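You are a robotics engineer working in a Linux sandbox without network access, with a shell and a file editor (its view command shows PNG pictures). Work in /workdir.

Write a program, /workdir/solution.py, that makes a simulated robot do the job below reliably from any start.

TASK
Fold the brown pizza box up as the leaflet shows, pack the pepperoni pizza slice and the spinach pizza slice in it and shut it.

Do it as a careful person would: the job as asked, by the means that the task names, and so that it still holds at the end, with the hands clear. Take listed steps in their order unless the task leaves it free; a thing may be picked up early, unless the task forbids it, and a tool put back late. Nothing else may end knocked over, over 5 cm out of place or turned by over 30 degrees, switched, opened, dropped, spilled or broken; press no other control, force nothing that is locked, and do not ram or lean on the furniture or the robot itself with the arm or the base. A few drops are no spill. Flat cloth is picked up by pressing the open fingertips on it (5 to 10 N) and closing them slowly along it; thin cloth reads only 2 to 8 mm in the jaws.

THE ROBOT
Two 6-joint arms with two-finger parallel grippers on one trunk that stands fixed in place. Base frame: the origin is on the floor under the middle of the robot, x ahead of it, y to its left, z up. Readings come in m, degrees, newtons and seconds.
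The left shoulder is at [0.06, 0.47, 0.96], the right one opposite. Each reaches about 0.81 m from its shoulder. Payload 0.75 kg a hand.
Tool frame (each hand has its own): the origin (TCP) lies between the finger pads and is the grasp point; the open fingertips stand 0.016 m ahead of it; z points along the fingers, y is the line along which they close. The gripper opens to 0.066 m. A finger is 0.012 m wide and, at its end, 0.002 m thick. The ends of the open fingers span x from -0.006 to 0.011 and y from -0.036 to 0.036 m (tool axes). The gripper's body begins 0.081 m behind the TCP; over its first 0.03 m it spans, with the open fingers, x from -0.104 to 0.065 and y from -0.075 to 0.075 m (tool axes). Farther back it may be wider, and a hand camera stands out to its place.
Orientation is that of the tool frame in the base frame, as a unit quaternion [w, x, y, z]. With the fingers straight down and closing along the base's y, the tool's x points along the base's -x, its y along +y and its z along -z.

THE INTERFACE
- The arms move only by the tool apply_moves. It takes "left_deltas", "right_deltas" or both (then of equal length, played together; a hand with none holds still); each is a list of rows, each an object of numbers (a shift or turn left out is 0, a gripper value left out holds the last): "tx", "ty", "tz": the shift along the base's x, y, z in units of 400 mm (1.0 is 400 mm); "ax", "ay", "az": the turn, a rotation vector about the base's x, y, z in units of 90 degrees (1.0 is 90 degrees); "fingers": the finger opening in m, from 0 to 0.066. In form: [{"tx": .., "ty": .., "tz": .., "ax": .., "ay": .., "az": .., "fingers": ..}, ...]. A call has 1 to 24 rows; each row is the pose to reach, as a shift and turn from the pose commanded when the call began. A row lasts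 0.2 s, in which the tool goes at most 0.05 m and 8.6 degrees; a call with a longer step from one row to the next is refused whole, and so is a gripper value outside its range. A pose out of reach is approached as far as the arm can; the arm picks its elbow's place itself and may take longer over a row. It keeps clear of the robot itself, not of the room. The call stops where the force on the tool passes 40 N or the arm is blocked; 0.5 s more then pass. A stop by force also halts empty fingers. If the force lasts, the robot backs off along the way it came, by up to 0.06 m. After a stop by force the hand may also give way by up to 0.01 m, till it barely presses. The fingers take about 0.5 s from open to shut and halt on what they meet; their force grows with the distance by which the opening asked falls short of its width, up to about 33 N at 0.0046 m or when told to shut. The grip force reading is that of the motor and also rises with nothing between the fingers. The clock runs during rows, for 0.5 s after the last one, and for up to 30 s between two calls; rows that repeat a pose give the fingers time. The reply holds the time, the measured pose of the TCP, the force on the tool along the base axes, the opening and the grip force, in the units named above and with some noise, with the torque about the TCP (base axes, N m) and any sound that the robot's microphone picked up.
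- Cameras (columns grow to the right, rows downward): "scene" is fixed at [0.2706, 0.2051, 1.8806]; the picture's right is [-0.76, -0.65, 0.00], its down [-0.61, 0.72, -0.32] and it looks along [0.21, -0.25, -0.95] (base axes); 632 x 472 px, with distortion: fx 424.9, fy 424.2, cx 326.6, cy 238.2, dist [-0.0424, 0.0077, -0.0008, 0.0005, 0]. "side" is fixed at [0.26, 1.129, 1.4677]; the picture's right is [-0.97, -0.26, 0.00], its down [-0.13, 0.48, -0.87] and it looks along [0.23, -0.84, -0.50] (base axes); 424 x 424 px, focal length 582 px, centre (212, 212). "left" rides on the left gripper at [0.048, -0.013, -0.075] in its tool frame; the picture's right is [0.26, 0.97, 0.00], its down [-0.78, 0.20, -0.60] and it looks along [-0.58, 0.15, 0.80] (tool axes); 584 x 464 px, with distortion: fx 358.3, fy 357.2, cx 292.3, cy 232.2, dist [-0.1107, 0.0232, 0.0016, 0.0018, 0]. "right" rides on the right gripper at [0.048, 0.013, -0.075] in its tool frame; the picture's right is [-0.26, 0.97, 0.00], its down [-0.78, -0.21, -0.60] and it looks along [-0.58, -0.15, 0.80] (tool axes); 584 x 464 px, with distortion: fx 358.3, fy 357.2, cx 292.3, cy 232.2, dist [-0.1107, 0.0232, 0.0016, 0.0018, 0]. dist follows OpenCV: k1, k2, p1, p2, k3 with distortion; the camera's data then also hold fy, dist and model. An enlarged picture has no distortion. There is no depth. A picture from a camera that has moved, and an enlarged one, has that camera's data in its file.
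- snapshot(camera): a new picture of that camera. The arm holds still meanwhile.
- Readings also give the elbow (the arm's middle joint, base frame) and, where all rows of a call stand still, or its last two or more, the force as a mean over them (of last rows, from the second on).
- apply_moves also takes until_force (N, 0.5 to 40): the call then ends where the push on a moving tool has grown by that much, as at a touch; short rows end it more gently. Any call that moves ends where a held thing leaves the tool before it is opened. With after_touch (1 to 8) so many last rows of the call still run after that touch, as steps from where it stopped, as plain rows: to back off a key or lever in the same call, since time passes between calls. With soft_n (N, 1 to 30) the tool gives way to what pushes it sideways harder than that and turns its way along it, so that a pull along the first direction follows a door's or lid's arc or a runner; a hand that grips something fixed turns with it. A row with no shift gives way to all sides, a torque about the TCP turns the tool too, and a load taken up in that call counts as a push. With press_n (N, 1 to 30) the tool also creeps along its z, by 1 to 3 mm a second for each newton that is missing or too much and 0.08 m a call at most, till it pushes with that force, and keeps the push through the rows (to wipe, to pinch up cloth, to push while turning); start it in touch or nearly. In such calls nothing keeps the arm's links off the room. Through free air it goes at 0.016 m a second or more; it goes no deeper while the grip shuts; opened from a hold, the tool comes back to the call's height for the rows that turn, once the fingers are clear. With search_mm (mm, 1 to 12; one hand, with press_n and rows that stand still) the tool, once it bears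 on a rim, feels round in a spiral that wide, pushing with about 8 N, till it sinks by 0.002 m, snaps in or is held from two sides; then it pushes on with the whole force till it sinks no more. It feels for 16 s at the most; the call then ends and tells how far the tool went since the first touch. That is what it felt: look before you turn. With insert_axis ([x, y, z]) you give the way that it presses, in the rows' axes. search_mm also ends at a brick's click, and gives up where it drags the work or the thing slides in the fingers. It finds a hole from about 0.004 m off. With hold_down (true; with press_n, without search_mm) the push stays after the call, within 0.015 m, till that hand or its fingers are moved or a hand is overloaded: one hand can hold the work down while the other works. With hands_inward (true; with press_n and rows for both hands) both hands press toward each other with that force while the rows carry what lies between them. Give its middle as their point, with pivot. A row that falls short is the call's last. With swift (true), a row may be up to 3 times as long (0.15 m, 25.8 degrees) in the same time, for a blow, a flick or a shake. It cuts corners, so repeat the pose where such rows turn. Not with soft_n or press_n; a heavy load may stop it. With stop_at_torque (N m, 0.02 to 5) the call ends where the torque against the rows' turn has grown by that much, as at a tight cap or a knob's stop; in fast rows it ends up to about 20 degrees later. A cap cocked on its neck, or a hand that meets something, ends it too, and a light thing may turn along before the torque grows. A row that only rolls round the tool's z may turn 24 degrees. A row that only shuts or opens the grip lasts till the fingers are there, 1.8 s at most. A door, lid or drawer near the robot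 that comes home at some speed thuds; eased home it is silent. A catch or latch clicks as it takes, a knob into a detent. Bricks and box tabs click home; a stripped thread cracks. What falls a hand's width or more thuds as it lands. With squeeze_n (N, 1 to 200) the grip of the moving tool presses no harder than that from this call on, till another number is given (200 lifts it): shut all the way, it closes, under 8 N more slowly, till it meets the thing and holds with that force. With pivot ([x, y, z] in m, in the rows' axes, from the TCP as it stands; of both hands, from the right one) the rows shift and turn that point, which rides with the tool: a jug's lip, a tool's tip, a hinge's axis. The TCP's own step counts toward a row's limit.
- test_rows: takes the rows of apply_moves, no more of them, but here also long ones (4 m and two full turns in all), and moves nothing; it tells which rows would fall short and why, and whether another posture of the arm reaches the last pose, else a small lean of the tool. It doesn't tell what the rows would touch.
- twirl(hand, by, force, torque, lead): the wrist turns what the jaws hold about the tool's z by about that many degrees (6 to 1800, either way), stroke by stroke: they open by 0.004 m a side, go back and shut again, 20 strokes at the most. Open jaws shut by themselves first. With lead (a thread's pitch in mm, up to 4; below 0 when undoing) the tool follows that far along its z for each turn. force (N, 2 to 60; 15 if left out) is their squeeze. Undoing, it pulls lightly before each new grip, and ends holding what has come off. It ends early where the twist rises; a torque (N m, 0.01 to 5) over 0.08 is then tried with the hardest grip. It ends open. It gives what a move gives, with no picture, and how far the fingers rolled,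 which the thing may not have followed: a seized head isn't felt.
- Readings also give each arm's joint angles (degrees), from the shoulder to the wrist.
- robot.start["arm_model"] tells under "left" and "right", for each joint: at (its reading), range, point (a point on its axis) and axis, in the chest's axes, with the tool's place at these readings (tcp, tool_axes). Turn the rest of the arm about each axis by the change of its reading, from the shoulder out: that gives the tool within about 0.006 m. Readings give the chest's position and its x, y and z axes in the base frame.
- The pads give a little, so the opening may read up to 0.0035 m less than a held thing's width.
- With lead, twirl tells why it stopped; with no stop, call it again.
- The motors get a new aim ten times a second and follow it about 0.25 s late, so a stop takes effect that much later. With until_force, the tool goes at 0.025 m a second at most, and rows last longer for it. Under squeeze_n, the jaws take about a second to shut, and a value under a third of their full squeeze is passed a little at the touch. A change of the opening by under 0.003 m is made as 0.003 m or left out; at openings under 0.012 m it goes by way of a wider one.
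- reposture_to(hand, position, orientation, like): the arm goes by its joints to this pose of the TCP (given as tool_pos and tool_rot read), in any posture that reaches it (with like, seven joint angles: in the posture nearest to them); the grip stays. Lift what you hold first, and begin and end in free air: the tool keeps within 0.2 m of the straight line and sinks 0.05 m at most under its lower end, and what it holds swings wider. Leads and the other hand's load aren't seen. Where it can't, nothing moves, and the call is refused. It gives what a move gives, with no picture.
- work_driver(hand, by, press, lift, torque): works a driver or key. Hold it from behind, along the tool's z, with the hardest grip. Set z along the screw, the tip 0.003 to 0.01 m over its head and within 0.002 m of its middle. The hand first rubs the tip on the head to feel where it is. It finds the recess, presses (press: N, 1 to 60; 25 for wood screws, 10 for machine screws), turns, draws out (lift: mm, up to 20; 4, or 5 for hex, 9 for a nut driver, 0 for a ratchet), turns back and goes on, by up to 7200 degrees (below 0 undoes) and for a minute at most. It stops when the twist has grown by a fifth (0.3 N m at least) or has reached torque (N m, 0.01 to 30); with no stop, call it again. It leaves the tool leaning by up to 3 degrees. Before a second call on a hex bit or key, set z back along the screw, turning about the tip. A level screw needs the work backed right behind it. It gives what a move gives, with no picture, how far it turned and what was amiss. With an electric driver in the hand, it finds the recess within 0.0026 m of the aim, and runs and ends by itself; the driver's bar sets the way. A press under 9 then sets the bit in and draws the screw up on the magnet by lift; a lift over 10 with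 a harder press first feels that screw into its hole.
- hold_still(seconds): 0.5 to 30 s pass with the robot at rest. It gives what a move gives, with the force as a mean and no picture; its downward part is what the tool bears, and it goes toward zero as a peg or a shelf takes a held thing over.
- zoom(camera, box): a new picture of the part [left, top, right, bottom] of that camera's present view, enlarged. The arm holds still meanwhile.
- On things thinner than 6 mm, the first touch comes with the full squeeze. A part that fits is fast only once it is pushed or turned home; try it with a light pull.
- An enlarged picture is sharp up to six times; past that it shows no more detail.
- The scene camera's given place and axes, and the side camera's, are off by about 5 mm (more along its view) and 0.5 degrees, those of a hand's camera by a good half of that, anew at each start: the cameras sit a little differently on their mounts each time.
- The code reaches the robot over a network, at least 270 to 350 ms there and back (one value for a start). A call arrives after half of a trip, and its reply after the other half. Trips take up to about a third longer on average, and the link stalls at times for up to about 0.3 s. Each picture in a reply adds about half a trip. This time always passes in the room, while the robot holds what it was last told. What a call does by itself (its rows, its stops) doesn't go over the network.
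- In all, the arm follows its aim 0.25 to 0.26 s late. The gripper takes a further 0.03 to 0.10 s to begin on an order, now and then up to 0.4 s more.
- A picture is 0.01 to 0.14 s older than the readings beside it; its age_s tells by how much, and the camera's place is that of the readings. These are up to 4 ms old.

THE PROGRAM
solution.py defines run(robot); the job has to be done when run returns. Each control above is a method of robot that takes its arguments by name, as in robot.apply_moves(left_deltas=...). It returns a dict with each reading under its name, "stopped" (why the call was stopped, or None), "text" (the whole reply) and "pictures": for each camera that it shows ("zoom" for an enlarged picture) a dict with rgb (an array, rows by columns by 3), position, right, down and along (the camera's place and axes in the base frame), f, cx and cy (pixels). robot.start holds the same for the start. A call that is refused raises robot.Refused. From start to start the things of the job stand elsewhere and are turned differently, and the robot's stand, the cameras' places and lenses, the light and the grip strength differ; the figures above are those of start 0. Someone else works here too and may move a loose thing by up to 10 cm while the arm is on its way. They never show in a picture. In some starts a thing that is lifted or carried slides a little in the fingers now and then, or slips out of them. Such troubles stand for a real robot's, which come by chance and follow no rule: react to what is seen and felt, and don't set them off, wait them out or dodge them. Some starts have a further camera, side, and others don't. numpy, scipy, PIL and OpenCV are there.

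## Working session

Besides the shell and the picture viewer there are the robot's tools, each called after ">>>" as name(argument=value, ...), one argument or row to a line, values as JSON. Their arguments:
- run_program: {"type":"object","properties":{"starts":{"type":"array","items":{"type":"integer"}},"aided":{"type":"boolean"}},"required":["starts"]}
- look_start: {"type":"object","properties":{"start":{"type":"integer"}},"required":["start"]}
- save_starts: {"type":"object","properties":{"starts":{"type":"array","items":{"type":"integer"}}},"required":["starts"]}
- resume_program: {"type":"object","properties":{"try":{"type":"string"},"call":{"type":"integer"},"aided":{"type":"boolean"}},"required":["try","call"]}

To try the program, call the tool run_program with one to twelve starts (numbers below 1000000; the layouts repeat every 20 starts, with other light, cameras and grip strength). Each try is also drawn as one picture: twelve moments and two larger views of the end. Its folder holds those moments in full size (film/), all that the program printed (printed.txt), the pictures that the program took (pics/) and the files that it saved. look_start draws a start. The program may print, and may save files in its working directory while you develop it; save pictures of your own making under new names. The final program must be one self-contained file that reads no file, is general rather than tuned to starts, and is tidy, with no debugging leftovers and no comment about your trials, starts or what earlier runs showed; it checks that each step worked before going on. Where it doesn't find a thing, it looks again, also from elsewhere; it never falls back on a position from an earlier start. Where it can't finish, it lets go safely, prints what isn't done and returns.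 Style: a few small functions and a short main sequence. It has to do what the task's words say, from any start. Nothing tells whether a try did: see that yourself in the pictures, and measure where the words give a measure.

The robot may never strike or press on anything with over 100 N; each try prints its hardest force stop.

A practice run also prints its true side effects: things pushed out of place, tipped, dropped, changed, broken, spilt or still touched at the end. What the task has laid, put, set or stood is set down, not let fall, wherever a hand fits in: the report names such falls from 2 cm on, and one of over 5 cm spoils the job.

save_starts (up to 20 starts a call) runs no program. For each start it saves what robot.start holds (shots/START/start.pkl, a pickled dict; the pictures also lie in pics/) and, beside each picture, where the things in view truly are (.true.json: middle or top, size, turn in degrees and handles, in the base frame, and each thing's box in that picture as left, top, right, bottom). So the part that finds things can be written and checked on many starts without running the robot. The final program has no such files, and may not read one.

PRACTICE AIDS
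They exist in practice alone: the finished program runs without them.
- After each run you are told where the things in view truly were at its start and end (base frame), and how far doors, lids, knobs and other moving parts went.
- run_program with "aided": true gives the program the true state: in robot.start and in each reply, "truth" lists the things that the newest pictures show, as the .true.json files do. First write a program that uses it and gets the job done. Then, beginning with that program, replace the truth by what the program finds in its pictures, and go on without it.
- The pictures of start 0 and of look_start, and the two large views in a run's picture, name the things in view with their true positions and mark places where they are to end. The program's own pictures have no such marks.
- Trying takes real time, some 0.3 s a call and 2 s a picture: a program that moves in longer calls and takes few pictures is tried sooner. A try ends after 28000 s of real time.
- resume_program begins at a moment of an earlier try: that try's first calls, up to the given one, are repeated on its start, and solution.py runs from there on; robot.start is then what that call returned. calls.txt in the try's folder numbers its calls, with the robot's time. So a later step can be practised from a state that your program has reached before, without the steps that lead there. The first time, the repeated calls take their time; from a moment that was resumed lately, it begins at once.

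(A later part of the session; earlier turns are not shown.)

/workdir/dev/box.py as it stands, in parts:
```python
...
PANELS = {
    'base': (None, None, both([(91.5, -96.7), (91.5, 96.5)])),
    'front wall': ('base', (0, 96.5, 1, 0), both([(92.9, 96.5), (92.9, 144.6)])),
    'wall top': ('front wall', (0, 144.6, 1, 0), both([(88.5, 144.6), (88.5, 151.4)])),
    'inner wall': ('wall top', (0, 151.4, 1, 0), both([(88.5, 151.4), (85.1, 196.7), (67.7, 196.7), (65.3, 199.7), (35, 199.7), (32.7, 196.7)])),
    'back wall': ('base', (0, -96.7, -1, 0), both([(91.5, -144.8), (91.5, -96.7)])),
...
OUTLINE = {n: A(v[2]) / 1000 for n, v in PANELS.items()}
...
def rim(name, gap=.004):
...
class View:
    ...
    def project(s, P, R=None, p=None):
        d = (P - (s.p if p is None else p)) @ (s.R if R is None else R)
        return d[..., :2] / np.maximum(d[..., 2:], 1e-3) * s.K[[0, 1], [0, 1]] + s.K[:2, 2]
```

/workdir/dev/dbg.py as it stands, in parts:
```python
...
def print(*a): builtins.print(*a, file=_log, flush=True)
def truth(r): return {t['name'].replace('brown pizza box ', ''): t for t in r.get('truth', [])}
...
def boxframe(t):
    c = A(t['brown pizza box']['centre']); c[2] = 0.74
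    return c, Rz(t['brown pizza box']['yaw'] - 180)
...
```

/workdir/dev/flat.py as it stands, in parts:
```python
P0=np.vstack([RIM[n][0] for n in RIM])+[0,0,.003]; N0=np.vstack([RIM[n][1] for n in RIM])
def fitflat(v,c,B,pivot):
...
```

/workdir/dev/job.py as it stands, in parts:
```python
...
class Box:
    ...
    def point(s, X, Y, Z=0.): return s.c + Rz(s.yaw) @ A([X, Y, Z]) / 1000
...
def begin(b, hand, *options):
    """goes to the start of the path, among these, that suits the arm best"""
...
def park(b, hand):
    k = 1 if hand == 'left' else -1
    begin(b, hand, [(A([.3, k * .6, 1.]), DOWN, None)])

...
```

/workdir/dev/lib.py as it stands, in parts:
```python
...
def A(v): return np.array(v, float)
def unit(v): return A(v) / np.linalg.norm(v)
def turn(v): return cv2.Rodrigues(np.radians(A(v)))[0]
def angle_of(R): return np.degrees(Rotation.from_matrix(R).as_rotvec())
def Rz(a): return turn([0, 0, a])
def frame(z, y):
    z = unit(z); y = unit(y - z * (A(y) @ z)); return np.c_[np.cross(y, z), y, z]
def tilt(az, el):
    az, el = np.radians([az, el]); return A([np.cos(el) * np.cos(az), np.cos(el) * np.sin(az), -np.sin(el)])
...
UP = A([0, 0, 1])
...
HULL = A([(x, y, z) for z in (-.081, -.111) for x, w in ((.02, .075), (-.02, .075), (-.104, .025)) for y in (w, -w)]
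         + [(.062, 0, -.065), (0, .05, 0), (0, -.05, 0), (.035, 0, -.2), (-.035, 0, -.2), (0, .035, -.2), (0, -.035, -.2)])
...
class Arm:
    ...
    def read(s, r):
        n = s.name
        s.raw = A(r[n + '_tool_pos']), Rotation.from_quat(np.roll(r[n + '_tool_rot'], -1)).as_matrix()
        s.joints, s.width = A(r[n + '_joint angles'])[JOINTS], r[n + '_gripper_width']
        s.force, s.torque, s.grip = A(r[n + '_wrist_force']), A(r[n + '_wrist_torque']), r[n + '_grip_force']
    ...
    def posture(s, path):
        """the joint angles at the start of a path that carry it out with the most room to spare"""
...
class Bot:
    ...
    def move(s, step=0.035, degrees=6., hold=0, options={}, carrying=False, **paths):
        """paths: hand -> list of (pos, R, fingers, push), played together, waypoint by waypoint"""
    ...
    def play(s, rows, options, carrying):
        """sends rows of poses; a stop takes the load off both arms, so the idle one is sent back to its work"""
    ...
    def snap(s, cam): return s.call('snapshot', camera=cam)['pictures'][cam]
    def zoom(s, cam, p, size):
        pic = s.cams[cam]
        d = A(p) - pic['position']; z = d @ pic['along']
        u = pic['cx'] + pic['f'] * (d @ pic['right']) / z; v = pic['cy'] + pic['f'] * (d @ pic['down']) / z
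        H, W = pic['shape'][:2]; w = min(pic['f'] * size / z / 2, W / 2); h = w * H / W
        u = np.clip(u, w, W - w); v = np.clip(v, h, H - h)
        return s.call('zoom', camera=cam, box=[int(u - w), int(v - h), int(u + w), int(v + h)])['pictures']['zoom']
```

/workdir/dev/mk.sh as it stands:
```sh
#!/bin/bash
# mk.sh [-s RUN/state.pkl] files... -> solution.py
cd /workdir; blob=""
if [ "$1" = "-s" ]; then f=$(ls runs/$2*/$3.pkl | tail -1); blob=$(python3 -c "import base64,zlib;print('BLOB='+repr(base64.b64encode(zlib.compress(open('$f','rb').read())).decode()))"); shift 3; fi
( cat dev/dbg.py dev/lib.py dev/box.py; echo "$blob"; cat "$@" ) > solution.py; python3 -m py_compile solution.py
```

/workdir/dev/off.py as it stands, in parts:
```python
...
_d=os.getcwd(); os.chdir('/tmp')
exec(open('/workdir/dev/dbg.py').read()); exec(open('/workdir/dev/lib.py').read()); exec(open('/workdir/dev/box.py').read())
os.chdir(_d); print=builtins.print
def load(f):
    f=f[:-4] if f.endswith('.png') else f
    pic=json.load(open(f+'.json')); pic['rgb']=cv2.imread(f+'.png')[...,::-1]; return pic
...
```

View /workdir/pics/m.png

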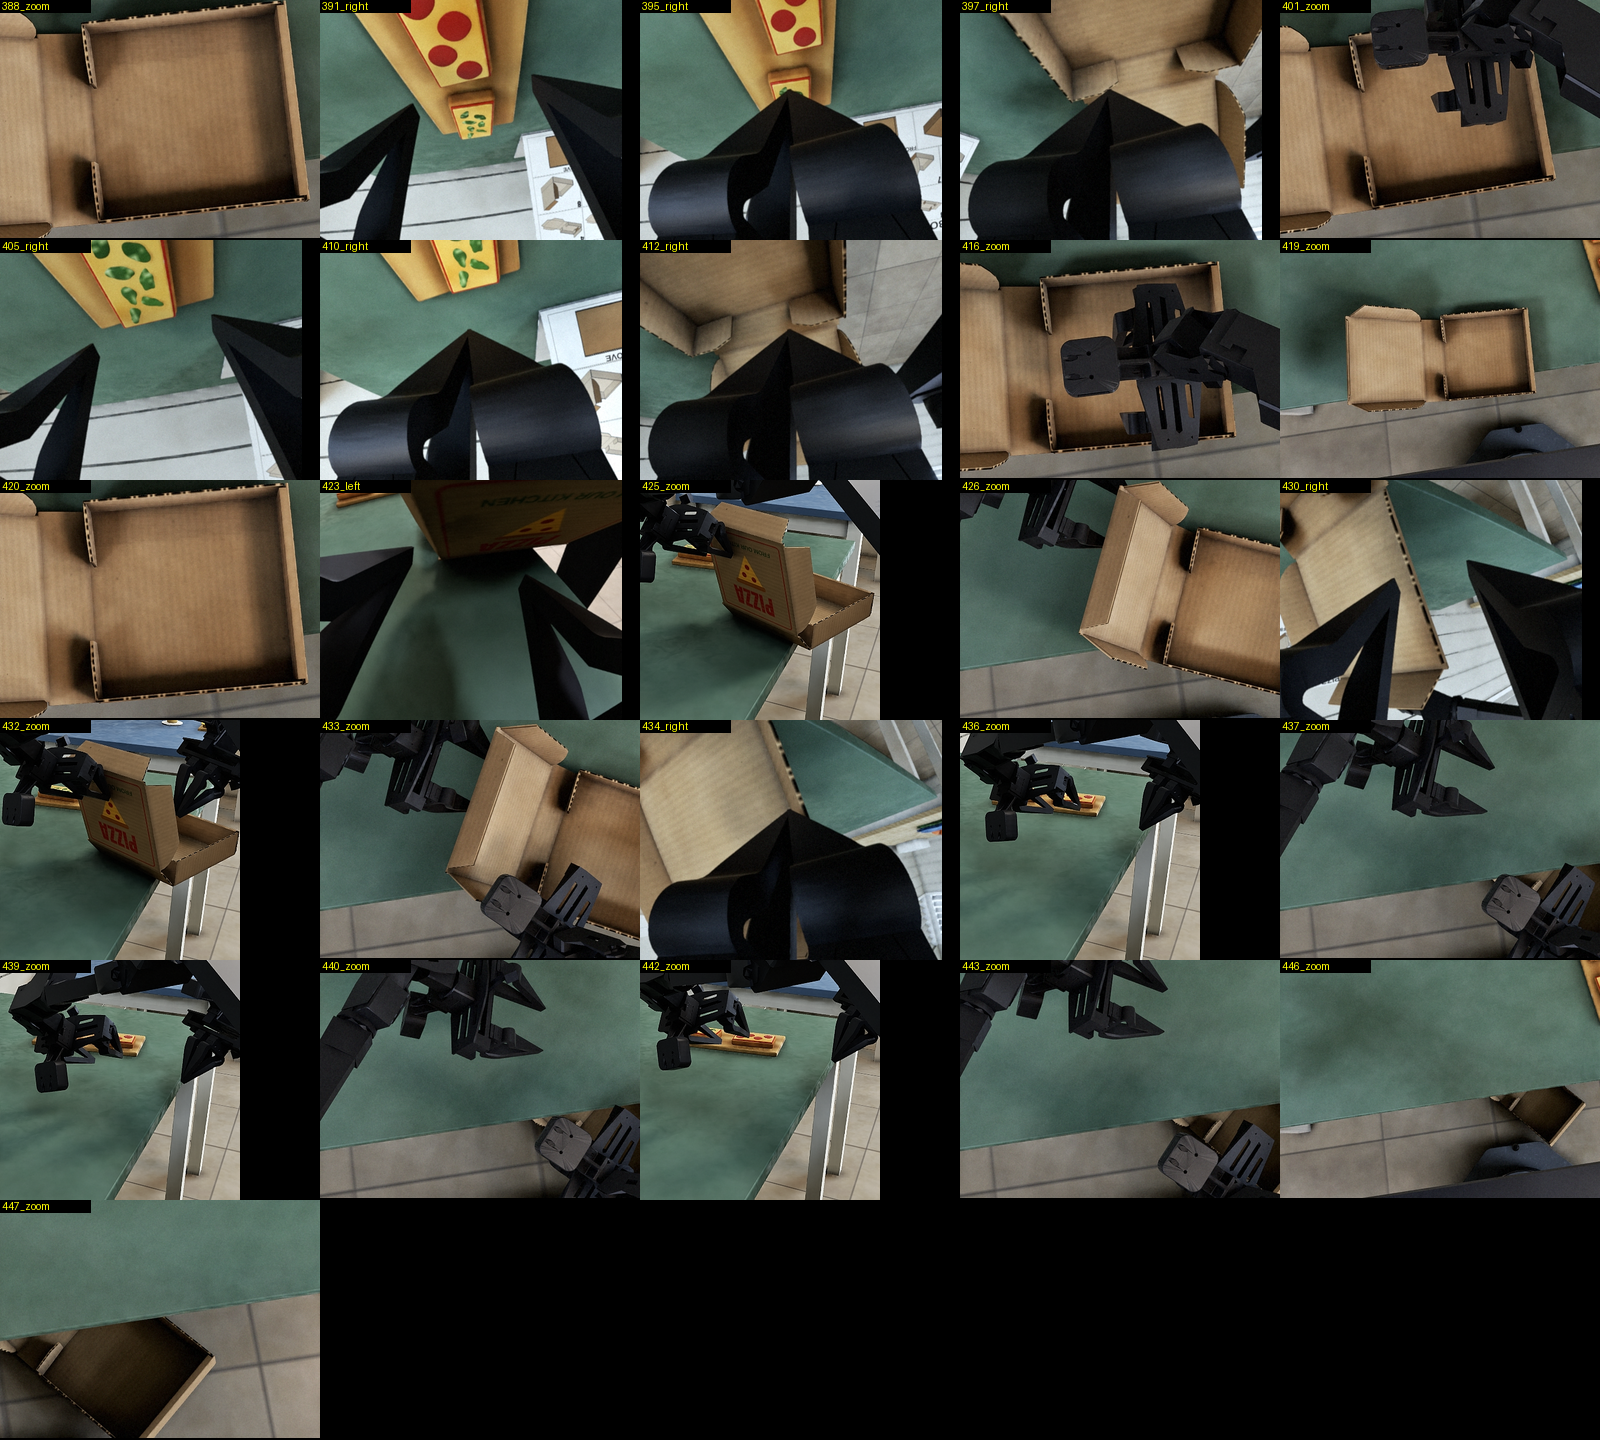

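```bash
cd /workdir
cat > dev/e28.py <<'E'
def run(robot):
    b=Bot(robot); box=Box(); t=truth(robot.start); box.c,B=boxframe(t); box.yaw=angle_of(B)[2]
    rng=np.random.default_rng(1); data=[]; P=box.c+P0@B.T
    sl=[A(v['centre']) for n,v in t.items() if 'slice' in n]
    for hand in ('right','left'):
        k=1 if hand=='left' else -1; arm=b.arms[hand]; n=0
        cam=A([.048,-k*.013,-.075]); along=unit([-.58,k*.15,.8]); right=unit([k*.26,.97,0]); down=np.cross(along,right)
        while n<(30 if hand=='right' else 26):
            board=hand=='right' and n>=22
            z=tilt(rng.uniform(0,360),rng.uniform(35,90)); R=frame(z,np.cross(z,rng.normal(size=3)))
            p=A([rng.uniform(.25,.7),rng.uniform(-.45,0) if board else rng.uniform(-.25,.5),rng.uniform(.84,.96)])
            d=((A(sl) if board else P)-p-R@cam)@R@np.c_[right,down,along]; u=d[:,:2]/d[:,2:]; vis=(d[:,2]>.05)&(d[:,2]<.4)&(abs(u[:,0])<.7)&(u[:,1]>-.55)&(u[:,1]<(.1 if board else .3))
            if vis.mean()<(.9 if board else .35) or (p+HULL@R.T)[:,2].min()<.83 or (p+HULL@R.T)[:,0].max()>.68: continue
            path=[(p+.02*rng.normal(size=3)*[1,1,0]+.04*UP,R,.066),(p,R,.066)]
            score,q=arm.posture(path)
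            if score<1: continue
            try: begin(b,hand,path); b.move(**{hand:path})
            except robot.Refused as e: print('refused',e); continue
            pic=b.snap(hand); n+=1
            data.append(dict(hand=hand,pic=pic,joints=A(b.reply[hand+'_joint angles']),raw=arm.raw,play=arm.play.copy(),q=arm.q.copy(),force=arm.force,torque=arm.torque,board=board))
        park(b,hand)
    b.zoom('scene',box.point(0,-85),.75); scene=b.reply['pictures']['zoom']
    pickle.dump(dict(data=data,truth=t,start={k:v for k,v in robot.start.items() if k!='pictures'},scene=scene),open('cal.pkl','wb'))
E
dev/mk.sh dev/flat.py dev/job.py dev/e28.py; python3 -c "
import pickle; s=pickle.load(open('shots/12/start.pkl','rb')); print(s['arm_model']['left']); print(s['text'][:1500])"
```

```text
{'at': [51.53, 14.76, 0.0, 81.55, -0.02, 84.71, 51.39], 'range': [[-175.0, 175.0], [-104.0, 70.0], [0.0, 0.0], [2.0, 178.0], [-175.0, 175.0], [-105.0, 126.0], [-175.0, 175.0]], 'point': [[0.06, 0.47, -0.0481], [0.06, 0.47, 0.0], [0.06, 0.47, 0.0], [0.1434, 0.3651, 0.2749], [0.267, 0.2094, 0.253], [0.3288, 0.1316, 0.242], [0.3277, 0.1331, 0.1373]], 'axis': [[0.0, 0.0, -1.0], [0.783, 0.6221, 0.0], [0.0, 0.0, 0.0], [0.783, 0.6221, 0.0], [-0.6183, 0.7782, 0.1098], [0.783, 0.622, 0.0004], [0.0106, -0.0141, 0.9998]], 'slides': [False, False, False, False, False, False, False], 'tcp': [0.3268, 0.1344, 0.0423], 'tool_axes': [[-1.0, 0.0018, 0.0099], [0.0019, 0.9999, 0.014], [-0.0098, 0.0141, -0.9999]]}
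t: 0.0
left_tool_pos: [0.3268, 0.1343, 1.0022]
left_tool_rot: [-0.005, 0.001, 1.0, 0.007]
left_wrist_force: [-0.8, -0.5, -0.2]
left_wrist_torque: [-0.01, -0.01, 0.01]
left_gripper_width: 0.0659
left_grip_force: 0.1
left_joint angles: [51.5, 14.8, 0.0, 81.5, 0.0, 84.7, 51.4]
left_elbow: [0.143, 0.365, 1.235]
right_tool_pos: [0.3155, -0.7266, 1.0199]
right_tool_rot: [-0.01, 0.001, 1.0, 0.01]
right_wrist_force: [-0.9, 1.0, -1.0]
right_wrist_torque: [0.0, 0.01, -0.01]
right_gripper_width: 0.0659
right_grip_force: 0.1
right_joint angles: [-45.0, 2.1, 0.0, 95.2, -0.2, 84.4, -45.0]
right_elbow: [0.11, -0.52, 1.258]
chest position: [0.0001, -0.0002, 0.9601]
chest axes: [[1.0, 0.0, 0.0], [0.0, 1.0, 0.0], [0.0, 0.0, 1.0]]
```

>>> run_program(
  starts=[12,3,9,16],
  aided=true,
)

```text
start 12: the program crashed; ended at 6 s after 3 calls; force stops 0; side effects: none; picture: runs/048_start12/film.png
truly, at the start (base frame, m): brown pizza box middle [0.466, 0.235, 0.741], turned -179.0 degrees; pepperoni pizza slice middle [0.537, -0.281, 0.763], turned -80.0 degrees; brown pizza box inside top [0.466, 0.233, 0.743], turned -179.0 degrees; spinach pizza slice middle [0.672, -0.264, 0.763], turned -87.0 degrees; brown pizza box right back ear middle [0.354, 0.111, 0.741], turned to 0.0 degrees (shut 90.0, open 0.0); brown pizza box right side middle [0.35, 0.232, 0.741], turned to 0.0 degrees (shut 90.0, open 0.0); brown pizza box back wall middle [0.469, 0.114, 0.741], turned to -0.0 degrees (shut 90.0, open 0.0); brown pizza box right lid wing middle [0.366, -0.008, 0.741], turned to 0.0 degrees (shut 90.0, open 0.0); brown pizza box lid middle [0.472, -0.002, 0.741], turned to 0.0 degrees (shut 90.0, open 0.0); brown pizza box right front ear middle [0.347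, 0.354, 0.741], turned to -0.0 degrees (shut 90.0, open 0.0); brown pizza box left back ear middle [0.584, 0.117, 0.741], turned to 0.0 degrees (shut 90.0, open 0.0); brown pizza box front wall middle [0.463, 0.355, 0.741], turned to -0.0 degrees (shut 90.0, open 0.0); brown pizza box left side middle [0.582, 0.237, 0.741], turned to 0.0 degrees (shut 90.0, open 0.0); brown pizza box wall top middle [0.462, 0.383, 0.741], turned to -0.0 degrees (shut 90.0, open 0.0); brown pizza box left lid wing middle [0.578, -0.002, 0.741], turned to 0.0 degrees (shut 90.0, open 0.0); brown pizza box lid flap middle [0.475, -0.113, 0.741], turned to 0.0 degrees (shut 90.0, open 0.0)
truly, at the end (base frame, m): brown pizza box middle [0.466, 0.235, 0.741], turned -179.0 degrees; pepperoni pizza slice middle [0.537, -0.281, 0.763], turned -80.0 degrees; brown pizza box inside top [0.466, 0.233, 0.743], turned -179.0 degrees; spinach pizza slice middle [0.672, -0.264, 0.763], turned -87.0 degrees; brown pizza box right lid wing middle [0.366, -0.008, 0.741], turned to 0.0 degrees (shut 90.0, open 0.0); brown pizza box lid middle [0.472, -0.002, 0.741], turned to 0.0 degrees (shut 90.0, open 0.0); brown pizza box lid flap middle [0.475, -0.113, 0.741], turned to 0.0 degrees (shut 90.0, open 0.0); brown pizza box right back ear middle [0.354, 0.111, 0.741], turned to 0.0 degrees (shut 90.0, open 0.0); brown pizza box back wall middle [0.469, 0.114, 0.741], turned to -0.0 degrees (shut 90.0, open 0.0); brown pizza box right side middle [0.35, 0.232, 0.741], turned to 0.0 degrees (shut 90.0, open 0.0); brown pizza box left lid wing middle [0.578, -0.002, 0.741], turned to 0.0 degrees (shut 90.0, open 0.0); brown pizza box left back ear middle [0.584, 0.117, 0.741], turned to 0.0 degrees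 (shut 90.0, open 0.0); brown pizza box right front ear middle [0.347, 0.354, 0.741], turned to -0.0 degrees (shut 90.0, open 0.0); brown pizza box front wall middle [0.463, 0.355, 0.741], turned to -0.0 degrees (shut 90.0, open 0.0); brown pizza box left side middle [0.582, 0.237, 0.741], turned to 0.0 degrees (shut 90.0, open 0.0); serving board middle [0.604, -0.273, 0.746], turned -83.0 degrees
truly, parts that move: brown pizza box right back ear turns from 90 (shut) to 0 (open) degrees: 0 at the start, 0 to 0 on the way, 0 at the end; brown pizza box right side turns from 90 (shut) to 0 (open) degrees: 0 at the start, 0 to 0 on the way, 0 at the end; brown pizza box back wall turns from 90 (shut) to 0 (open) degrees: -0 at the start, -0 to -0 on the way, -0 at the end; brown pizza box right lid wing turns from 90 (shut) to 0 (open) degrees: 0 at the start, 0 to 0 on the way, 0 at the end; brown pizza box lid turns from 90 (shut) to 0 (open) degrees: 0 at the start, 0 to 0 on the way, 0 at the end; brown pizza box right front ear turns from 90 (shut) to 0 (open) degrees: -0 at the start, -0 to -0 on the way, -0 at the end; brown pizza box left back ear turns from 90 (shut) to 0 (open) degrees: 0 at the start, 0 to 0 on the way, 0 at the end; brown pizza box front wall turns from 90 (shut) to 0 (open) degrees: -0 at the start, -0 to -0 on the way, -0 at the end
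Traceback (most recent call last):
  File "solution.py", line 543, in run
    data.append(dict(hand=hand,pic=pic,joints=A(b.reply[hand+'_joint angles']),raw=arm.raw,play=arm.play.copy(),q=arm.q.copy(),force=arm.force,torque=arm.torque,board=board))
                                                ~~~~~~~^^^^^^^^^^^^^^^^^^^^^^
KeyError: 'right_joint angles'

start 3: the program crashed; ended at 6 s after 3 calls; force stops 0; side effects: none; picture: runs/048_start3/film.png
truly, at the start (base frame, m): brown pizza box middle [0.549, 0.26, 0.741], turned 167.0 degrees; pepperoni pizza slice middle [0.574, -0.25, 0.763], turned -71.0 degrees; brown pizza box inside top [0.548, 0.259, 0.743], turned 167.0 degrees; spinach pizza slice middle [0.705, -0.212, 0.763], turned -78.0 degrees; brown pizza box right side middle [0.436, 0.287, 0.741], turned to 0.0 degrees (shut 90.0, open 0.0); brown pizza box right back ear middle [0.409, 0.17, 0.741], turned to 0.0 degrees (shut 90.0, open 0.0); brown pizza box right front ear middle [0.465, 0.406, 0.741], turned to -0.0 degrees (shut 90.0, open 0.0); brown pizza box back wall middle [0.521, 0.143, 0.741], turned to -0.0 degrees (shut 90.0, open 0.0); brown pizza box right lid wing middle [0.391, 0.052, 0.741], turned to 0.0 degrees (shut 90.0, open 0.0); brown pizza box front wall middle [0.577, 0.378, 0.741], turned to -0.0 degrees (shut 90.0, open 0.0); brown pizza box wall top middle [0.583, 0.404, 0.741], turned to -0.0 degrees (shut 90.0, open 0.0); brown pizza box lid middle [0.494, 0.03, 0.741], turned to 0.0 degrees (shut 90.0, open 0.0); brown pizza box inner wall middle [0.589, 0.431, 0.741], turned to 0.0 degrees (shut 90.0, open 0.0); brown pizza box left side middle [0.661, 0.234, 0.741], turned to 0.0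 degrees (shut 90.0, open 0.0); brown pizza box left back ear middle [0.633, 0.117, 0.741], turned to 0.0 degrees (shut 90.0, open 0.0); brown pizza box left front ear middle [0.689, 0.353, 0.741], turned to -0.0 degrees (shut 90.0, open 0.0)
truly, at the end (base frame, m): brown pizza box middle [0.549, 0.26, 0.741], turned 167.0 degrees; pepperoni pizza slice middle [0.574, -0.25, 0.763], turned -71.0 degrees; brown pizza box inside top [0.548, 0.259, 0.743], turned 167.0 degrees; spinach pizza slice middle [0.705, -0.212, 0.763], turned -78.0 degrees; brown pizza box right lid wing middle [0.391, 0.052, 0.741], turned to 0.0 degrees (shut 90.0, open 0.0); brown pizza box lid flap middle [0.469, -0.078, 0.741], turned to 0.0 degrees (shut 90.0, open 0.0); brown pizza box lid middle [0.494, 0.03, 0.741], turned to 0.0 degrees (shut 90.0, open 0.0); brown pizza box right back ear middle [0.409, 0.17, 0.741], turned to 0.0 degrees (shut 90.0, open 0.0); brown pizza box left lid wing middle [0.596, 0.003, 0.741], turned to 0.0 degrees (shut 90.0, open 0.0); brown pizza box right side middle [0.436, 0.287, 0.741], turned to 0.0 degrees (shut 90.0, open 0.0); brown pizza box back wall middle [0.521, 0.143, 0.741], turned to -0.0 degrees (shut 90.0, open 0.0); brown pizza box right front ear middle [0.465, 0.406, 0.741], turned to -0.0 degrees (shut 90.0, open 0.0); brown pizza box left back ear middle [0.633, 0.117, 0.741], turned to 0.0 degrees (shut 90.0, open 0.0); brown pizza box front wall middle [0.577, 0.378, 0.741], turned to -0.0 degrees (shut 90.0, open 0.0); serving board middle [0.639, -0.231, 0.746], turned -74.0 degrees; brown pizza box wall top middle [0.583, 0.404, 0.741], turned to -0.0 degrees (shut 90.0, open 0.0)
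truly, parts that move: brown pizza box right side turns from 90 (shut) to 0 (open) degrees: 0 at the start, 0 to 0 on the way, 0 at the end; brown pizza box right back ear turns from 90 (shut) to 0 (open) degrees: 0 at the start, 0 to 0 on the way, 0 at the end; brown pizza box right front ear turns from 90 (shut) to 0 (open) degrees: -0 at the start, -0 to -0 on the way, -0 at the end; brown pizza box back wall turns from 90 (shut) to 0 (open) degrees: -0 at the start, -0 to -0 on the way, -0 at the end; brown pizza box right lid wing turns from 90 (shut) to 0 (open) degrees: 0 at the start, 0 to 0 on the way, 0 at the end; brown pizza box front wall turns from 90 (shut) to 0 (open) degrees: -0 at the start, -0 to -0 on the way, -0 at the end; brown pizza box wall top turns from 90 (shut) to 0 (open) degrees: -0 at the start, -0 to -0 on the way, -0 at the end; brown pizza box lid turns from 90 (shut) to 0 (open) degrees: 0 at the start, 0 to 0 on the way, 0 at the end
Traceback (most recent call last):
  File "solution.py", line 543, in run
    data.append(dict(hand=hand,pic=pic,joints=A(b.reply[hand+'_joint angles']),raw=arm.raw,play=arm.play.copy(),q=arm.q.copy(),force=arm.force,torque=arm.torque,board=board))
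                                                ~~~~~~~^^^^^^^^^^^^^^^^^^^^^^
KeyError: 'right_joint angles'

start 9: the program crashed; ended at 5 s after 3 calls; force stops 0; side effects: none; picture: runs/048_start9/film.png
truly, at the start (base frame, m): brown pizza box middle [0.478, 0.203, 0.741], turned -174.0 degrees; pepperoni pizza slice middle [0.599, -0.297, 0.763], turned -76.0 degrees; brown pizza box inside top [0.478, 0.201, 0.743], turned -174.0 degrees; spinach pizza slice middle [0.732, -0.271, 0.763], turned -83.0 degrees; brown pizza box right side middle [0.362, 0.191, 0.741], turned to 0.0 degrees (shut 90.0, open 0.0); brown pizza box right front ear middle [0.35, 0.313, 0.741], turned to -0.0 degrees (shut 90.0, open 0.0); brown pizza box right back ear middle [0.375, 0.071, 0.741], turned to 0.0 degrees (shut 90.0, open 0.0); brown pizza box front wall middle [0.465, 0.323, 0.741], turned to -0.0 degrees (shut 90.0, open 0.0); brown pizza box back wall middle [0.49, 0.083, 0.741], turned to -0.0 degrees (shut 90.0, open 0.0); brown pizza box wall top middle [0.462, 0.35, 0.741], turned to -0.0 degrees (shut 90.0, open 0.0); brown pizza box inner wall middle [0.46, 0.377, 0.741], turned to 0.0 degrees (shut 90.0, open 0.0); brown pizza box left side middle [0.593, 0.215, 0.741], turned to 0.0 degrees (shut 90.0, open 0.0); brown pizza box right lid wing middle [0.397, -0.046, 0.741], turned to 0.0 degrees (shut 90.0, open 0.0); brown pizza box left front ear middle [0.58, 0.337, 0.741], turned to -0.0 degrees (shut 90.0, open 0.0); brown pizza box left back ear middle [0.605, 0.095, 0.741], turned to 0.0 degrees (shut 90.0, open 0.0); brown pizza box lid middle [0.502, -0.032, 0.741], turned to 0.0 degrees (shut 90.0, open 0.0)
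truly, at the end (base frame, m): brown pizza box middle [0.478, 0.203, 0.741], turned -174.0 degrees; pepperoni pizza slice middle [0.599, -0.297, 0.763], turned -76.0 degrees; brown pizza box inside top [0.478, 0.201, 0.743], turned -174.0 degrees; spinach pizza slice middle [0.732, -0.271, 0.763], turned -83.0 degrees; brown pizza box right lid wing middle [0.397, -0.046, 0.741], turned to 0.0 degrees (shut 90.0, open 0.0); brown pizza box lid middle [0.502, -0.032, 0.741], turned to 0.0 degrees (shut 90.0, open 0.0); brown pizza box right back ear middle [0.375, 0.071, 0.741], turned to 0.0 degrees (shut 90.0, open 0.0); brown pizza box lid flap middle [0.513, -0.143, 0.741], turned to 0.0 degrees (shut 90.0, open 0.0); brown pizza box back wall middle [0.49, 0.083, 0.741], turned to -0.0 degrees (shut 90.0, open 0.0); brown pizza box left lid wing middle [0.607, -0.025, 0.741], turned to 0.0 degrees (shut 90.0, open 0.0); brown pizza box right side middle [0.362, 0.191, 0.741], turned to 0.0 degrees (shut 90.0, open 0.0); brown pizza box left back ear middle [0.605, 0.095, 0.741], turned to 0.0 degrees (shut 90.0, open 0.0); brown pizza box right front ear middle [0.35, 0.313, 0.741], turned to -0.0 degrees (shut 90.0, open 0.0); brown pizza box front wall middle [0.465, 0.323, 0.741], turned to -0.0 degrees (shut 90.0, open 0.0); brown pizza box wall top middle [0.462, 0.35, 0.741], turned to -0.0 degrees (shut 90.0, open 0.0); brown pizza box inner wall middle [0.46, 0.377, 0.741], turned to 0.0 degrees (shut 90.0, open 0.0)
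truly, parts that move: brown pizza box right side turns from 90 (shut) to 0 (open) degrees: 0 at the start, 0 to 0 on the way, 0 at the end; brown pizza box right front ear turns from 90 (shut) to 0 (open) degrees: -0 at the start, -0 to -0 on the way, -0 at the end; brown pizza box right back ear turns from 90 (shut) to 0 (open) degrees: 0 at the start, 0 to 0 on the way, 0 at the end; brown pizza box front wall turns from 90 (shut) to 0 (open) degrees: -0 at the start, -0 to -0 on the way, -0 at the end; brown pizza box back wall turns from 90 (shut) to 0 (open) degrees: -0 at the start, -0 to -0 on the way, -0 at the end; brown pizza box wall top turns from 90 (shut) to 0 (open) degrees: -0 at the start, -0 to -0 on the way, -0 at the end; brown pizza box inner wall turns from 90 (shut) to 0 (open) degrees: 0 at the start, 0 to 0 on the way, 0 at the end; brown pizza box left side turns from 90 (shut) to 0 (open) degrees: 0 at the start, 0 to 0 on the way, 0 at the end
Traceback (most recent call last):
  File "solution.py", line 543, in run
    data.append(dict(hand=hand,pic=pic,joints=A(b.reply[hand+'_joint angles']),raw=arm.raw,play=arm.play.copy(),q=arm.q.copy(),force=arm.force,torque=arm.torque,board=board))
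                                                ~~~~~~~^^^^^^^^^^^^^^^^^^^^^^
KeyError: 'right_joint angles'

start 16: the program crashed; ended at 6 s after 3 calls; force stops 0; side effects: none; picture: runs/048_start16/film.png
truly, at the start (base frame, m): brown pizza box middle [0.515, 0.257, 0.741], turned 152.0 degrees; pepperoni pizza slice middle [0.454, -0.224, 0.763], turned -106.0 degrees; brown pizza box inside top [0.514, 0.255, 0.743], turned 152.0 degrees; spinach pizza slice middle [0.583, -0.268, 0.763], turned -113.0 degrees; brown pizza box right side middle [0.413, 0.312, 0.741], turned to 0.0 degrees (shut 90.0, open 0.0); brown pizza box right front ear middle [0.472, 0.419, 0.741], turned to -0.0 degrees (shut 90.0, open 0.0); brown pizza box right back ear middle [0.356, 0.206, 0.741], turned to 0.0 degrees (shut 90.0, open 0.0); brown pizza box front wall middle [0.572, 0.363, 0.741], turned to -0.0 degrees (shut 90.0, open 0.0); brown pizza box back wall middle [0.458, 0.15, 0.741], turned to -0.0 degrees (shut 90.0, open 0.0); brown pizza box wall top middle [0.585, 0.387, 0.741], turned to -0.0 degrees (shut 90.0, open 0.0); brown pizza box inner wall middle [0.598, 0.411, 0.741], turned to 0.0 degrees (shut 90.0, open 0.0); brown pizza box left side middle [0.617, 0.202, 0.741], turned to 0.0 degrees (shut 90.0, open 0.0); brown pizza box left front ear middle [0.675, 0.309, 0.741], turned to -0.0 degrees (shut 90.0, open 0.0); brown pizza box left back ear middle [0.56, 0.096, 0.741], turned to 0.0 degrees (shut 90.0, open 0.0); brown pizza box right lid wing middle [0.308, 0.096, 0.741], turned to 0.0 degrees (shut 90.0, open 0.0); brown pizza box lid middle [0.403, 0.049, 0.741], turned to 0.0 degrees (shut 90.0, open 0.0)
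truly, at the end (base frame, m): brown pizza box middle [0.515, 0.257, 0.741], turned 152.0 degrees; pepperoni pizza slice middle [0.454, -0.224, 0.763], turned -106.0 degrees; brown pizza box inside top [0.514, 0.255, 0.743], turned 152.0 degrees; spinach pizza slice middle [0.583, -0.268, 0.763], turned -113.0 degrees; brown pizza box lid flap middle [0.35, -0.049, 0.741], turned to 0.0 degrees (shut 90.0, open 0.0); brown pizza box lid middle [0.403, 0.049, 0.741], turned to 0.0 degrees (shut 90.0, open 0.0); brown pizza box left lid wing middle [0.494, -0.004, 0.741], turned to 0.0 degrees (shut 90.0, open 0.0); brown pizza box right lid wing middle [0.308, 0.096, 0.741], turned to 0.0 degrees (shut 90.0, open 0.0); brown pizza box right side middle [0.413, 0.312, 0.741], turned to 0.0 degrees (shut 90.0, open 0.0); brown pizza box back wall middle [0.458, 0.15, 0.741], turned to -0.0 degrees (shut 90.0, open 0.0); brown pizza box right front ear middle [0.472, 0.419, 0.741], turned to -0.0 degrees (shut 90.0, open 0.0); brown pizza box left back ear middle [0.56, 0.096, 0.741], turned to 0.0 degrees (shut 90.0, open 0.0); brown pizza box right back ear middle [0.356, 0.206, 0.741], turned to 0.0 degrees (shut 90.0, open 0.0); brown pizza box front wall middle [0.572, 0.363, 0.741], turned to -0.0 degrees (shut 90.0, open 0.0); brown pizza box wall top middle [0.585, 0.387, 0.741], turned to -0.0 degrees (shut 90.0, open 0.0); serving board middle [0.518, -0.246, 0.746], turned -109.0 degrees
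truly, parts that move: brown pizza box right side turns from 90 (shut) to 0 (open) degrees: 0 at the start, 0 to 0 on the way, 0 at the end; brown pizza box right front ear turns from 90 (shut) to 0 (open) degrees: -0 at the start, -0 to -0 on the way, -0 at the end; brown pizza box right back ear turns from 90 (shut) to 0 (open) degrees: 0 at the start, 0 to 0 on the way, 0 at the end; brown pizza box front wall turns from 90 (shut) to 0 (open) degrees: -0 at the start, -0 to -0 on the way, -0 at the end; brown pizza box back wall turns from 90 (shut) to 0 (open) degrees: -0 at the start, -0 to -0 on the way, -0 at the end; brown pizza box wall top turns from 90 (shut) to 0 (open) degrees: -0 at the start, -0 to -0 on the way, -0 at the end; brown pizza box inner wall turns from 90 (shut) to 0 (open) degrees: 0 at the start, 0 to 0 on the way, 0 at the end; brown pizza box left side turns from 90 (shut) to 0 (open) degrees: 0 at the start, 0 to 0 on the way, 0 at the end
Traceback (most recent call last):
  File "solution.py", line 543, in run
    data.append(dict(hand=hand,pic=pic,joints=A(b.reply[hand+'_joint angles']),raw=arm.raw,play=arm.play.copy(),q=arm.q.copy(),force=arm.force,torque=arm.torque,board=board))
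                                                ~~~~~~~^^^^^^^^^^^^^^^^^^^^^^
KeyError: 'right_joint angles'
```

```bash
cd /workdir; sed -i "s/joints=A(b.reply\[hand+'_joint angles'\])/joints=arm.joints.copy()/" dev/e28.py; dev/mk.sh dev/flat.py dev/job.py dev/e28.py
```

```text
(no output)
```

>>> run_program(
  starts=[12],
  aided=true,
)

```text
start 12: the program ran to its end; ended at 303 s after 188 calls; force stops 0; side effects: none; picture: runs/049_start12/film.png
truly, at the start (base frame, m): brown pizza box middle [0.466, 0.235, 0.741], turned -179.0 degrees; pepperoni pizza slice middle [0.537, -0.281, 0.763], turned -80.0 degrees; brown pizza box inside top [0.466, 0.233, 0.743], turned -179.0 degrees; spinach pizza slice middle [0.672, -0.264, 0.763], turned -87.0 degrees; brown pizza box right back ear middle [0.354, 0.111, 0.741], turned to 0.0 degrees (shut 90.0, open 0.0); brown pizza box right side middle [0.35, 0.232, 0.741], turned to 0.0 degrees (shut 90.0, open 0.0); brown pizza box back wall middle [0.469, 0.114, 0.741], turned to -0.0 degrees (shut 90.0, open 0.0); brown pizza box right lid wing middle [0.366, -0.008, 0.741], turned to 0.0 degrees (shut 90.0, open 0.0); brown pizza box lid middle [0.472, -0.002, 0.741], turned to 0.0 degrees (shut 90.0, open 0.0); brown pizza box right front ear middle [0.347, 0.354, 0.741], turned to -0.0 degrees (shut 90.0, open 0.0); brown pizza box left back ear middle [0.584, 0.117, 0.741], turned to 0.0 degrees (shut 90.0, open 0.0); brown pizza box front wall middle [0.463, 0.355, 0.741], turned to -0.0 degrees (shut 90.0, open 0.0); brown pizza box left side middle [0.582, 0.237, 0.741], turned to 0.0 degrees (shut 90.0, open 0.0); brown pizza box wall top middle [0.462, 0.383, 0.741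], turned to -0.0 degrees (shut 90.0, open 0.0); brown pizza box left lid wing middle [0.578, -0.002, 0.741], turned to 0.0 degrees (shut 90.0, open 0.0); brown pizza box lid flap middle [0.475, -0.113, 0.741], turned to 0.0 degrees (shut 90.0, open 0.0)
truly, at the end (base frame, m): brown pizza box middle [0.466, 0.235, 0.741], turned -179.0 degrees; pepperoni pizza slice middle [0.537, -0.281, 0.763], turned -80.0 degrees; brown pizza box inside top [0.466, 0.233, 0.743], turned -179.0 degrees; spinach pizza slice middle [0.672, -0.264, 0.763], turned -87.0 degrees; brown pizza box inner wall middle [0.462, 0.41, 0.741], turned to 0.0 degrees (shut 90.0, open 0.0); brown pizza box right front ear middle [0.347, 0.354, 0.741], turned to -0.0 degrees (shut 90.0, open 0.0); brown pizza box wall top middle [0.462, 0.383, 0.741], turned to -0.0 degrees (shut 90.0, open 0.0); brown pizza box front wall middle [0.463, 0.355, 0.741], turned to -0.0 degrees (shut 90.0, open 0.0); brown pizza box left front ear middle [0.578, 0.36, 0.741], turned to -0.0 degrees (shut 90.0, open 0.0)
truly, parts that move: brown pizza box right back ear turns from 90 (shut) to 0 (open) degrees: 0 at the start, 0 to 0 on the way, 0 at the end; brown pizza box right side turns from 90 (shut) to 0 (open) degrees: 0 at the start, 0 to 0 on the way, 0 at the end; brown pizza box back wall turns from 90 (shut) to 0 (open) degrees: -0 at the start, -0 to -0 on the way, -0 at the end; brown pizza box right lid wing turns from 90 (shut) to 0 (open) degrees: 0 at the start, 0 to 0 on the way, 0 at the end; brown pizza box lid turns from 90 (shut) to 0 (open) degrees: 0 at the start, 0 to 0 on the way, 0 at the end; brown pizza box right front ear turns from 90 (shut) to 0 (open) degrees: -0 at the start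, -0 to -0 on the way, -0 at the end; brown pizza box left back ear turns from 90 (shut) to 0 (open) degrees: 0 at the start, 0 to 0 on the way, 0 at the end; brown pizza box front wall turns from 90 (shut) to 0 (open) degrees: -0 at the start, -0 to -0 on the way, -0 at the end
```

>>> run_program(
  starts=[3,9],
  aided=true,
)

```text
start 3: the program ran to its end; ended at 323 s after 185 calls; force stops 0; side effects: none; picture: runs/050_start3/film.png
truly, at the start (base frame, m): brown pizza box middle [0.549, 0.26, 0.741], turned 167.0 degrees; pepperoni pizza slice middle [0.574, -0.25, 0.763], turned -71.0 degrees; brown pizza box inside top [0.548, 0.259, 0.743], turned 167.0 degrees; spinach pizza slice middle [0.705, -0.212, 0.763], turned -78.0 degrees; brown pizza box right side middle [0.436, 0.287, 0.741], turned to 0.0 degrees (shut 90.0, open 0.0); brown pizza box right back ear middle [0.409, 0.17, 0.741], turned to 0.0 degrees (shut 90.0, open 0.0); brown pizza box right front ear middle [0.465, 0.406, 0.741], turned to -0.0 degrees (shut 90.0, open 0.0); brown pizza box back wall middle [0.521, 0.143, 0.741], turned to -0.0 degrees (shut 90.0, open 0.0); brown pizza box right lid wing middle [0.391, 0.052, 0.741], turned to 0.0 degrees (shut 90.0, open 0.0); brown pizza box front wall middle [0.577, 0.378, 0.741], turned to -0.0 degrees (shut 90.0, open 0.0); brown pizza box wall top middle [0.583, 0.404, 0.741], turned to -0.0 degrees (shut 90.0, open 0.0); brown pizza box lid middle [0.494, 0.03, 0.741], turned to 0.0 degrees (shut 90.0, open 0.0); brown pizza box inner wall middle [0.589, 0.431, 0.741], turned to 0.0 degrees (shut 90.0, open 0.0); brown pizza box left side middle [0.661, 0.234, 0.741], turned to 0.0 degrees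 (shut 90.0, open 0.0); brown pizza box left back ear middle [0.633, 0.117, 0.741], turned to 0.0 degrees (shut 90.0, open 0.0); brown pizza box left front ear middle [0.689, 0.353, 0.741], turned to -0.0 degrees (shut 90.0, open 0.0)
truly, at the end (base frame, m): brown pizza box middle [0.549, 0.26, 0.741], turned 167.0 degrees; pepperoni pizza slice middle [0.574, -0.25, 0.763], turned -71.0 degrees; brown pizza box inside top [0.548, 0.259, 0.743], turned 167.0 degrees; spinach pizza slice middle [0.705, -0.212, 0.763], turned -78.0 degrees; brown pizza box right front ear middle [0.465, 0.406, 0.741], turned to -0.0 degrees (shut 90.0, open 0.0); brown pizza box inner wall middle [0.589, 0.431, 0.741], turned to 0.0 degrees (shut 90.0, open 0.0); brown pizza box right side middle [0.436, 0.287, 0.741], turned to 0.0 degrees (shut 90.0, open 0.0); brown pizza box wall top middle [0.583, 0.404, 0.741], turned to -0.0 degrees (shut 90.0, open 0.0); brown pizza box front wall middle [0.577, 0.378, 0.741], turned to -0.0 degrees (shut 90.0, open 0.0)
truly, parts that move: brown pizza box right side turns from 90 (shut) to 0 (open) degrees: 0 at the start, 0 to 0 on the way, 0 at the end; brown pizza box right back ear turns from 90 (shut) to 0 (open) degrees: 0 at the start, 0 to 0 on the way, 0 at the end; brown pizza box right front ear turns from 90 (shut) to 0 (open) degrees: -0 at the start, -0 to -0 on the way, -0 at the end; brown pizza box back wall turns from 90 (shut) to 0 (open) degrees: -0 at the start, -0 to -0 on the way, -0 at the end; brown pizza box right lid wing turns from 90 (shut) to 0 (open) degrees: 0 at the start, 0 to 0 on the way, 0 at the end; brown pizza box front wall turns from 90 (shut) to 0 (open) degrees: -0 at the start, -0 to -0 on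 the way, -0 at the end; brown pizza box wall top turns from 90 (shut) to 0 (open) degrees: -0 at the start, -0 to -0 on the way, -0 at the end; brown pizza box lid turns from 90 (shut) to 0 (open) degrees: 0 at the start, 0 to 0 on the way, 0 at the end

start 9: the program ran to its end; ended at 295 s after 180 calls; force stops 0; side effects: none; picture: runs/050_start9/film.png
truly, at the start (base frame, m): brown pizza box middle [0.478, 0.203, 0.741], turned -174.0 degrees; pepperoni pizza slice middle [0.599, -0.297, 0.763], turned -76.0 degrees; brown pizza box inside top [0.478, 0.201, 0.743], turned -174.0 degrees; spinach pizza slice middle [0.732, -0.271, 0.763], turned -83.0 degrees; brown pizza box right side middle [0.362, 0.191, 0.741], turned to 0.0 degrees (shut 90.0, open 0.0); brown pizza box right front ear middle [0.35, 0.313, 0.741], turned to -0.0 degrees (shut 90.0, open 0.0); brown pizza box right back ear middle [0.375, 0.071, 0.741], turned to 0.0 degrees (shut 90.0, open 0.0); brown pizza box front wall middle [0.465, 0.323, 0.741], turned to -0.0 degrees (shut 90.0, open 0.0); brown pizza box back wall middle [0.49, 0.083, 0.741], turned to -0.0 degrees (shut 90.0, open 0.0); brown pizza box wall top middle [0.462, 0.35, 0.741], turned to -0.0 degrees (shut 90.0, open 0.0); brown pizza box inner wall middle [0.46, 0.377, 0.741], turned to 0.0 degrees (shut 90.0, open 0.0); brown pizza box left side middle [0.593, 0.215, 0.741], turned to 0.0 degrees (shut 90.0, open 0.0); brown pizza box right lid wing middle [0.397, -0.046, 0.741], turned to 0.0 degrees (shut 90.0, open 0.0); brown pizza box left front ear middle [0.58, 0.337, 0.741], turned to -0.0 degrees (shut 90.0, open 0.0); brown pizza box left back ear middle [0.605, 0.095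, 0.741], turned to 0.0 degrees (shut 90.0, open 0.0); brown pizza box lid middle [0.502, -0.032, 0.741], turned to 0.0 degrees (shut 90.0, open 0.0)
truly, at the end (base frame, m): brown pizza box middle [0.478, 0.203, 0.741], turned -174.0 degrees; pepperoni pizza slice middle [0.599, -0.297, 0.763], turned -76.0 degrees; brown pizza box inside top [0.478, 0.201, 0.743], turned -174.0 degrees; spinach pizza slice middle [0.732, -0.271, 0.763], turned -83.0 degrees; brown pizza box inner wall middle [0.46, 0.377, 0.741], turned to 0.0 degrees (shut 90.0, open 0.0); brown pizza box right front ear middle [0.35, 0.313, 0.741], turned to -0.0 degrees (shut 90.0, open 0.0); brown pizza box wall top middle [0.462, 0.35, 0.741], turned to -0.0 degrees (shut 90.0, open 0.0); brown pizza box front wall middle [0.465, 0.323, 0.741], turned to -0.0 degrees (shut 90.0, open 0.0)
truly, parts that move: brown pizza box right side turns from 90 (shut) to 0 (open) degrees: 0 at the start, 0 to 0 on the way, 0 at the end; brown pizza box right front ear turns from 90 (shut) to 0 (open) degrees: -0 at the start, -0 to -0 on the way, -0 at the end; brown pizza box right back ear turns from 90 (shut) to 0 (open) degrees: 0 at the start, 0 to 0 on the way, 0 at the end; brown pizza box front wall turns from 90 (shut) to 0 (open) degrees: -0 at the start, -0 to -0 on the way, -0 at the end; brown pizza box back wall turns from 90 (shut) to 0 (open) degrees: -0 at the start, -0 to -0 on the way, -0 at the end; brown pizza box wall top turns from 90 (shut) to 0 (open) degrees: -0 at the start, -0 to -0 on the way, -0 at the end; brown pizza box inner wall turns from 90 (shut) to 0 (open) degrees: 0 at the start, 0 to 0 on the way, 0 at the end; brown pizza box left side turns from 90 (shut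) to 0 (open) degrees: 0 at the start, 0 to 0 on the way, 0 at the end
```

```bash
cd /workdir
cat dev/off.py; cat > dev/an12.py <<'E'
import pickle,sys,glob
exec(open('/workdir/dev/lib.py').read()); exec(open('/workdir/dev/box.py').read()); exec(open('/workdir/dev/flat.py').read())
for d in sys.argv[1:]:
    D=pickle.load(open(f'/workdir/runs/{d}/cal.pkl','rb')); t=D['truth']
    # box pose from the panel middles
    names=[n for n in PANELS if n in t and n!='base']; c=A(t['brown pizza box']['centre']); c[2]=.74
    yaws=[]; 
    M=A([t[n]['centre'][:2] for n in names]); L=A([(OUTLINE[n].min(0)+OUTLINE[n].max(0))/2 for n in names])
    a=np.angle(np.sum(((M-M.mean(0))@[1,1j])*np.conj((L-L.mean(0))@[1,1j]))); B=Rz(np.degrees(a)); print(d,'yaw',np.degrees(a),c,M.mean(0)-B[:2,:2]@L.mean(0))
    out=[]; tiles=[]
    for r in D['data']:
        if r['board']: continue
        v=View(r['pic']); x,sd,n=fitflat(v,c,B,r['raw'][0]); r['x'],r['sd'],r['n']=x,sd,n
        Q=turn(x[3:]); u=v.project(c+P0@B.T,Q@v.R,r['raw'][0]+Q@(v.p-r['raw'][0])+x[:3]/1000); im=v.rgb.copy()
        for p in u:
            if abs(p).max()<2000: cv2.circle(im,tuple(p.round().astype(int)),2,(255,0,255),-1)
        cv2.putText(im,str(len(tiles)),(5,40),0,1.5,(255,255,0),3); tiles.append(cv2.resize(im,(200,159),interpolation=cv2.INTER_AREA))
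    for r in D['data']: r['pic']=dict(r['pic'],rgb=None)
    pickle.dump(dict(data=D['data'],start=D['start'],c=c,B=B),open(f'/workdir/pics/fit_{d}.pkl','wb'))
    cv2.imwrite(f'/workdir/pics/fit_{d}.png',np.vstack([np.hstack(tiles[i:i+8]) for i in range(0,48,8)])[...,::-1])
E
python3 dev/an12.py 049_start12 050_start3 050_start9
```

```text
import os,sys,glob
_d=os.getcwd(); os.chdir('/tmp')
exec(open('/workdir/dev/dbg.py').read()); exec(open('/workdir/dev/lib.py').read()); exec(open('/workdir/dev/box.py').read())
os.chdir(_d); print=builtins.print
def load(f):
    f=f[:-4] if f.endswith('.png') else f
    pic=json.load(open(f+'.json')); pic['rgb']=cv2.imread(f+'.png')[...,::-1]; return pic
def mont(ims,cols,w,name='/workdir/pics/m.png'):
    h=w*3//4; W=np.zeros((h*-(-len(ims)//cols),w*cols,3),'u1')
    for i,m in enumerate(ims):
        k=min(w/m.shape[1],h/m.shape[0]); m=cv2.resize(m,None,fx=k,fy=k,interpolation=cv2.INTER_AREA if k<1 else cv2.INTER_CUBIC)[:h,:w]
        W[h*(i//cols):h*(i//cols)+m.shape[0],w*(i%cols):w*(i%cols)+m.shape[1]]=m
    cv2.imwrite(name,W[...,::-1])
049_start12 yaw 1.4490097246445244 [0.466 0.235 0.74 ] [0.466  0.2341]
050_start3 yaw -13.238289747943957 [0.549 0.26  0.74 ] [0.5488 0.2602]
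050_start9 yaw 6.008898839840169 [0.478 0.203 0.74 ] [0.4777 0.2028]
```

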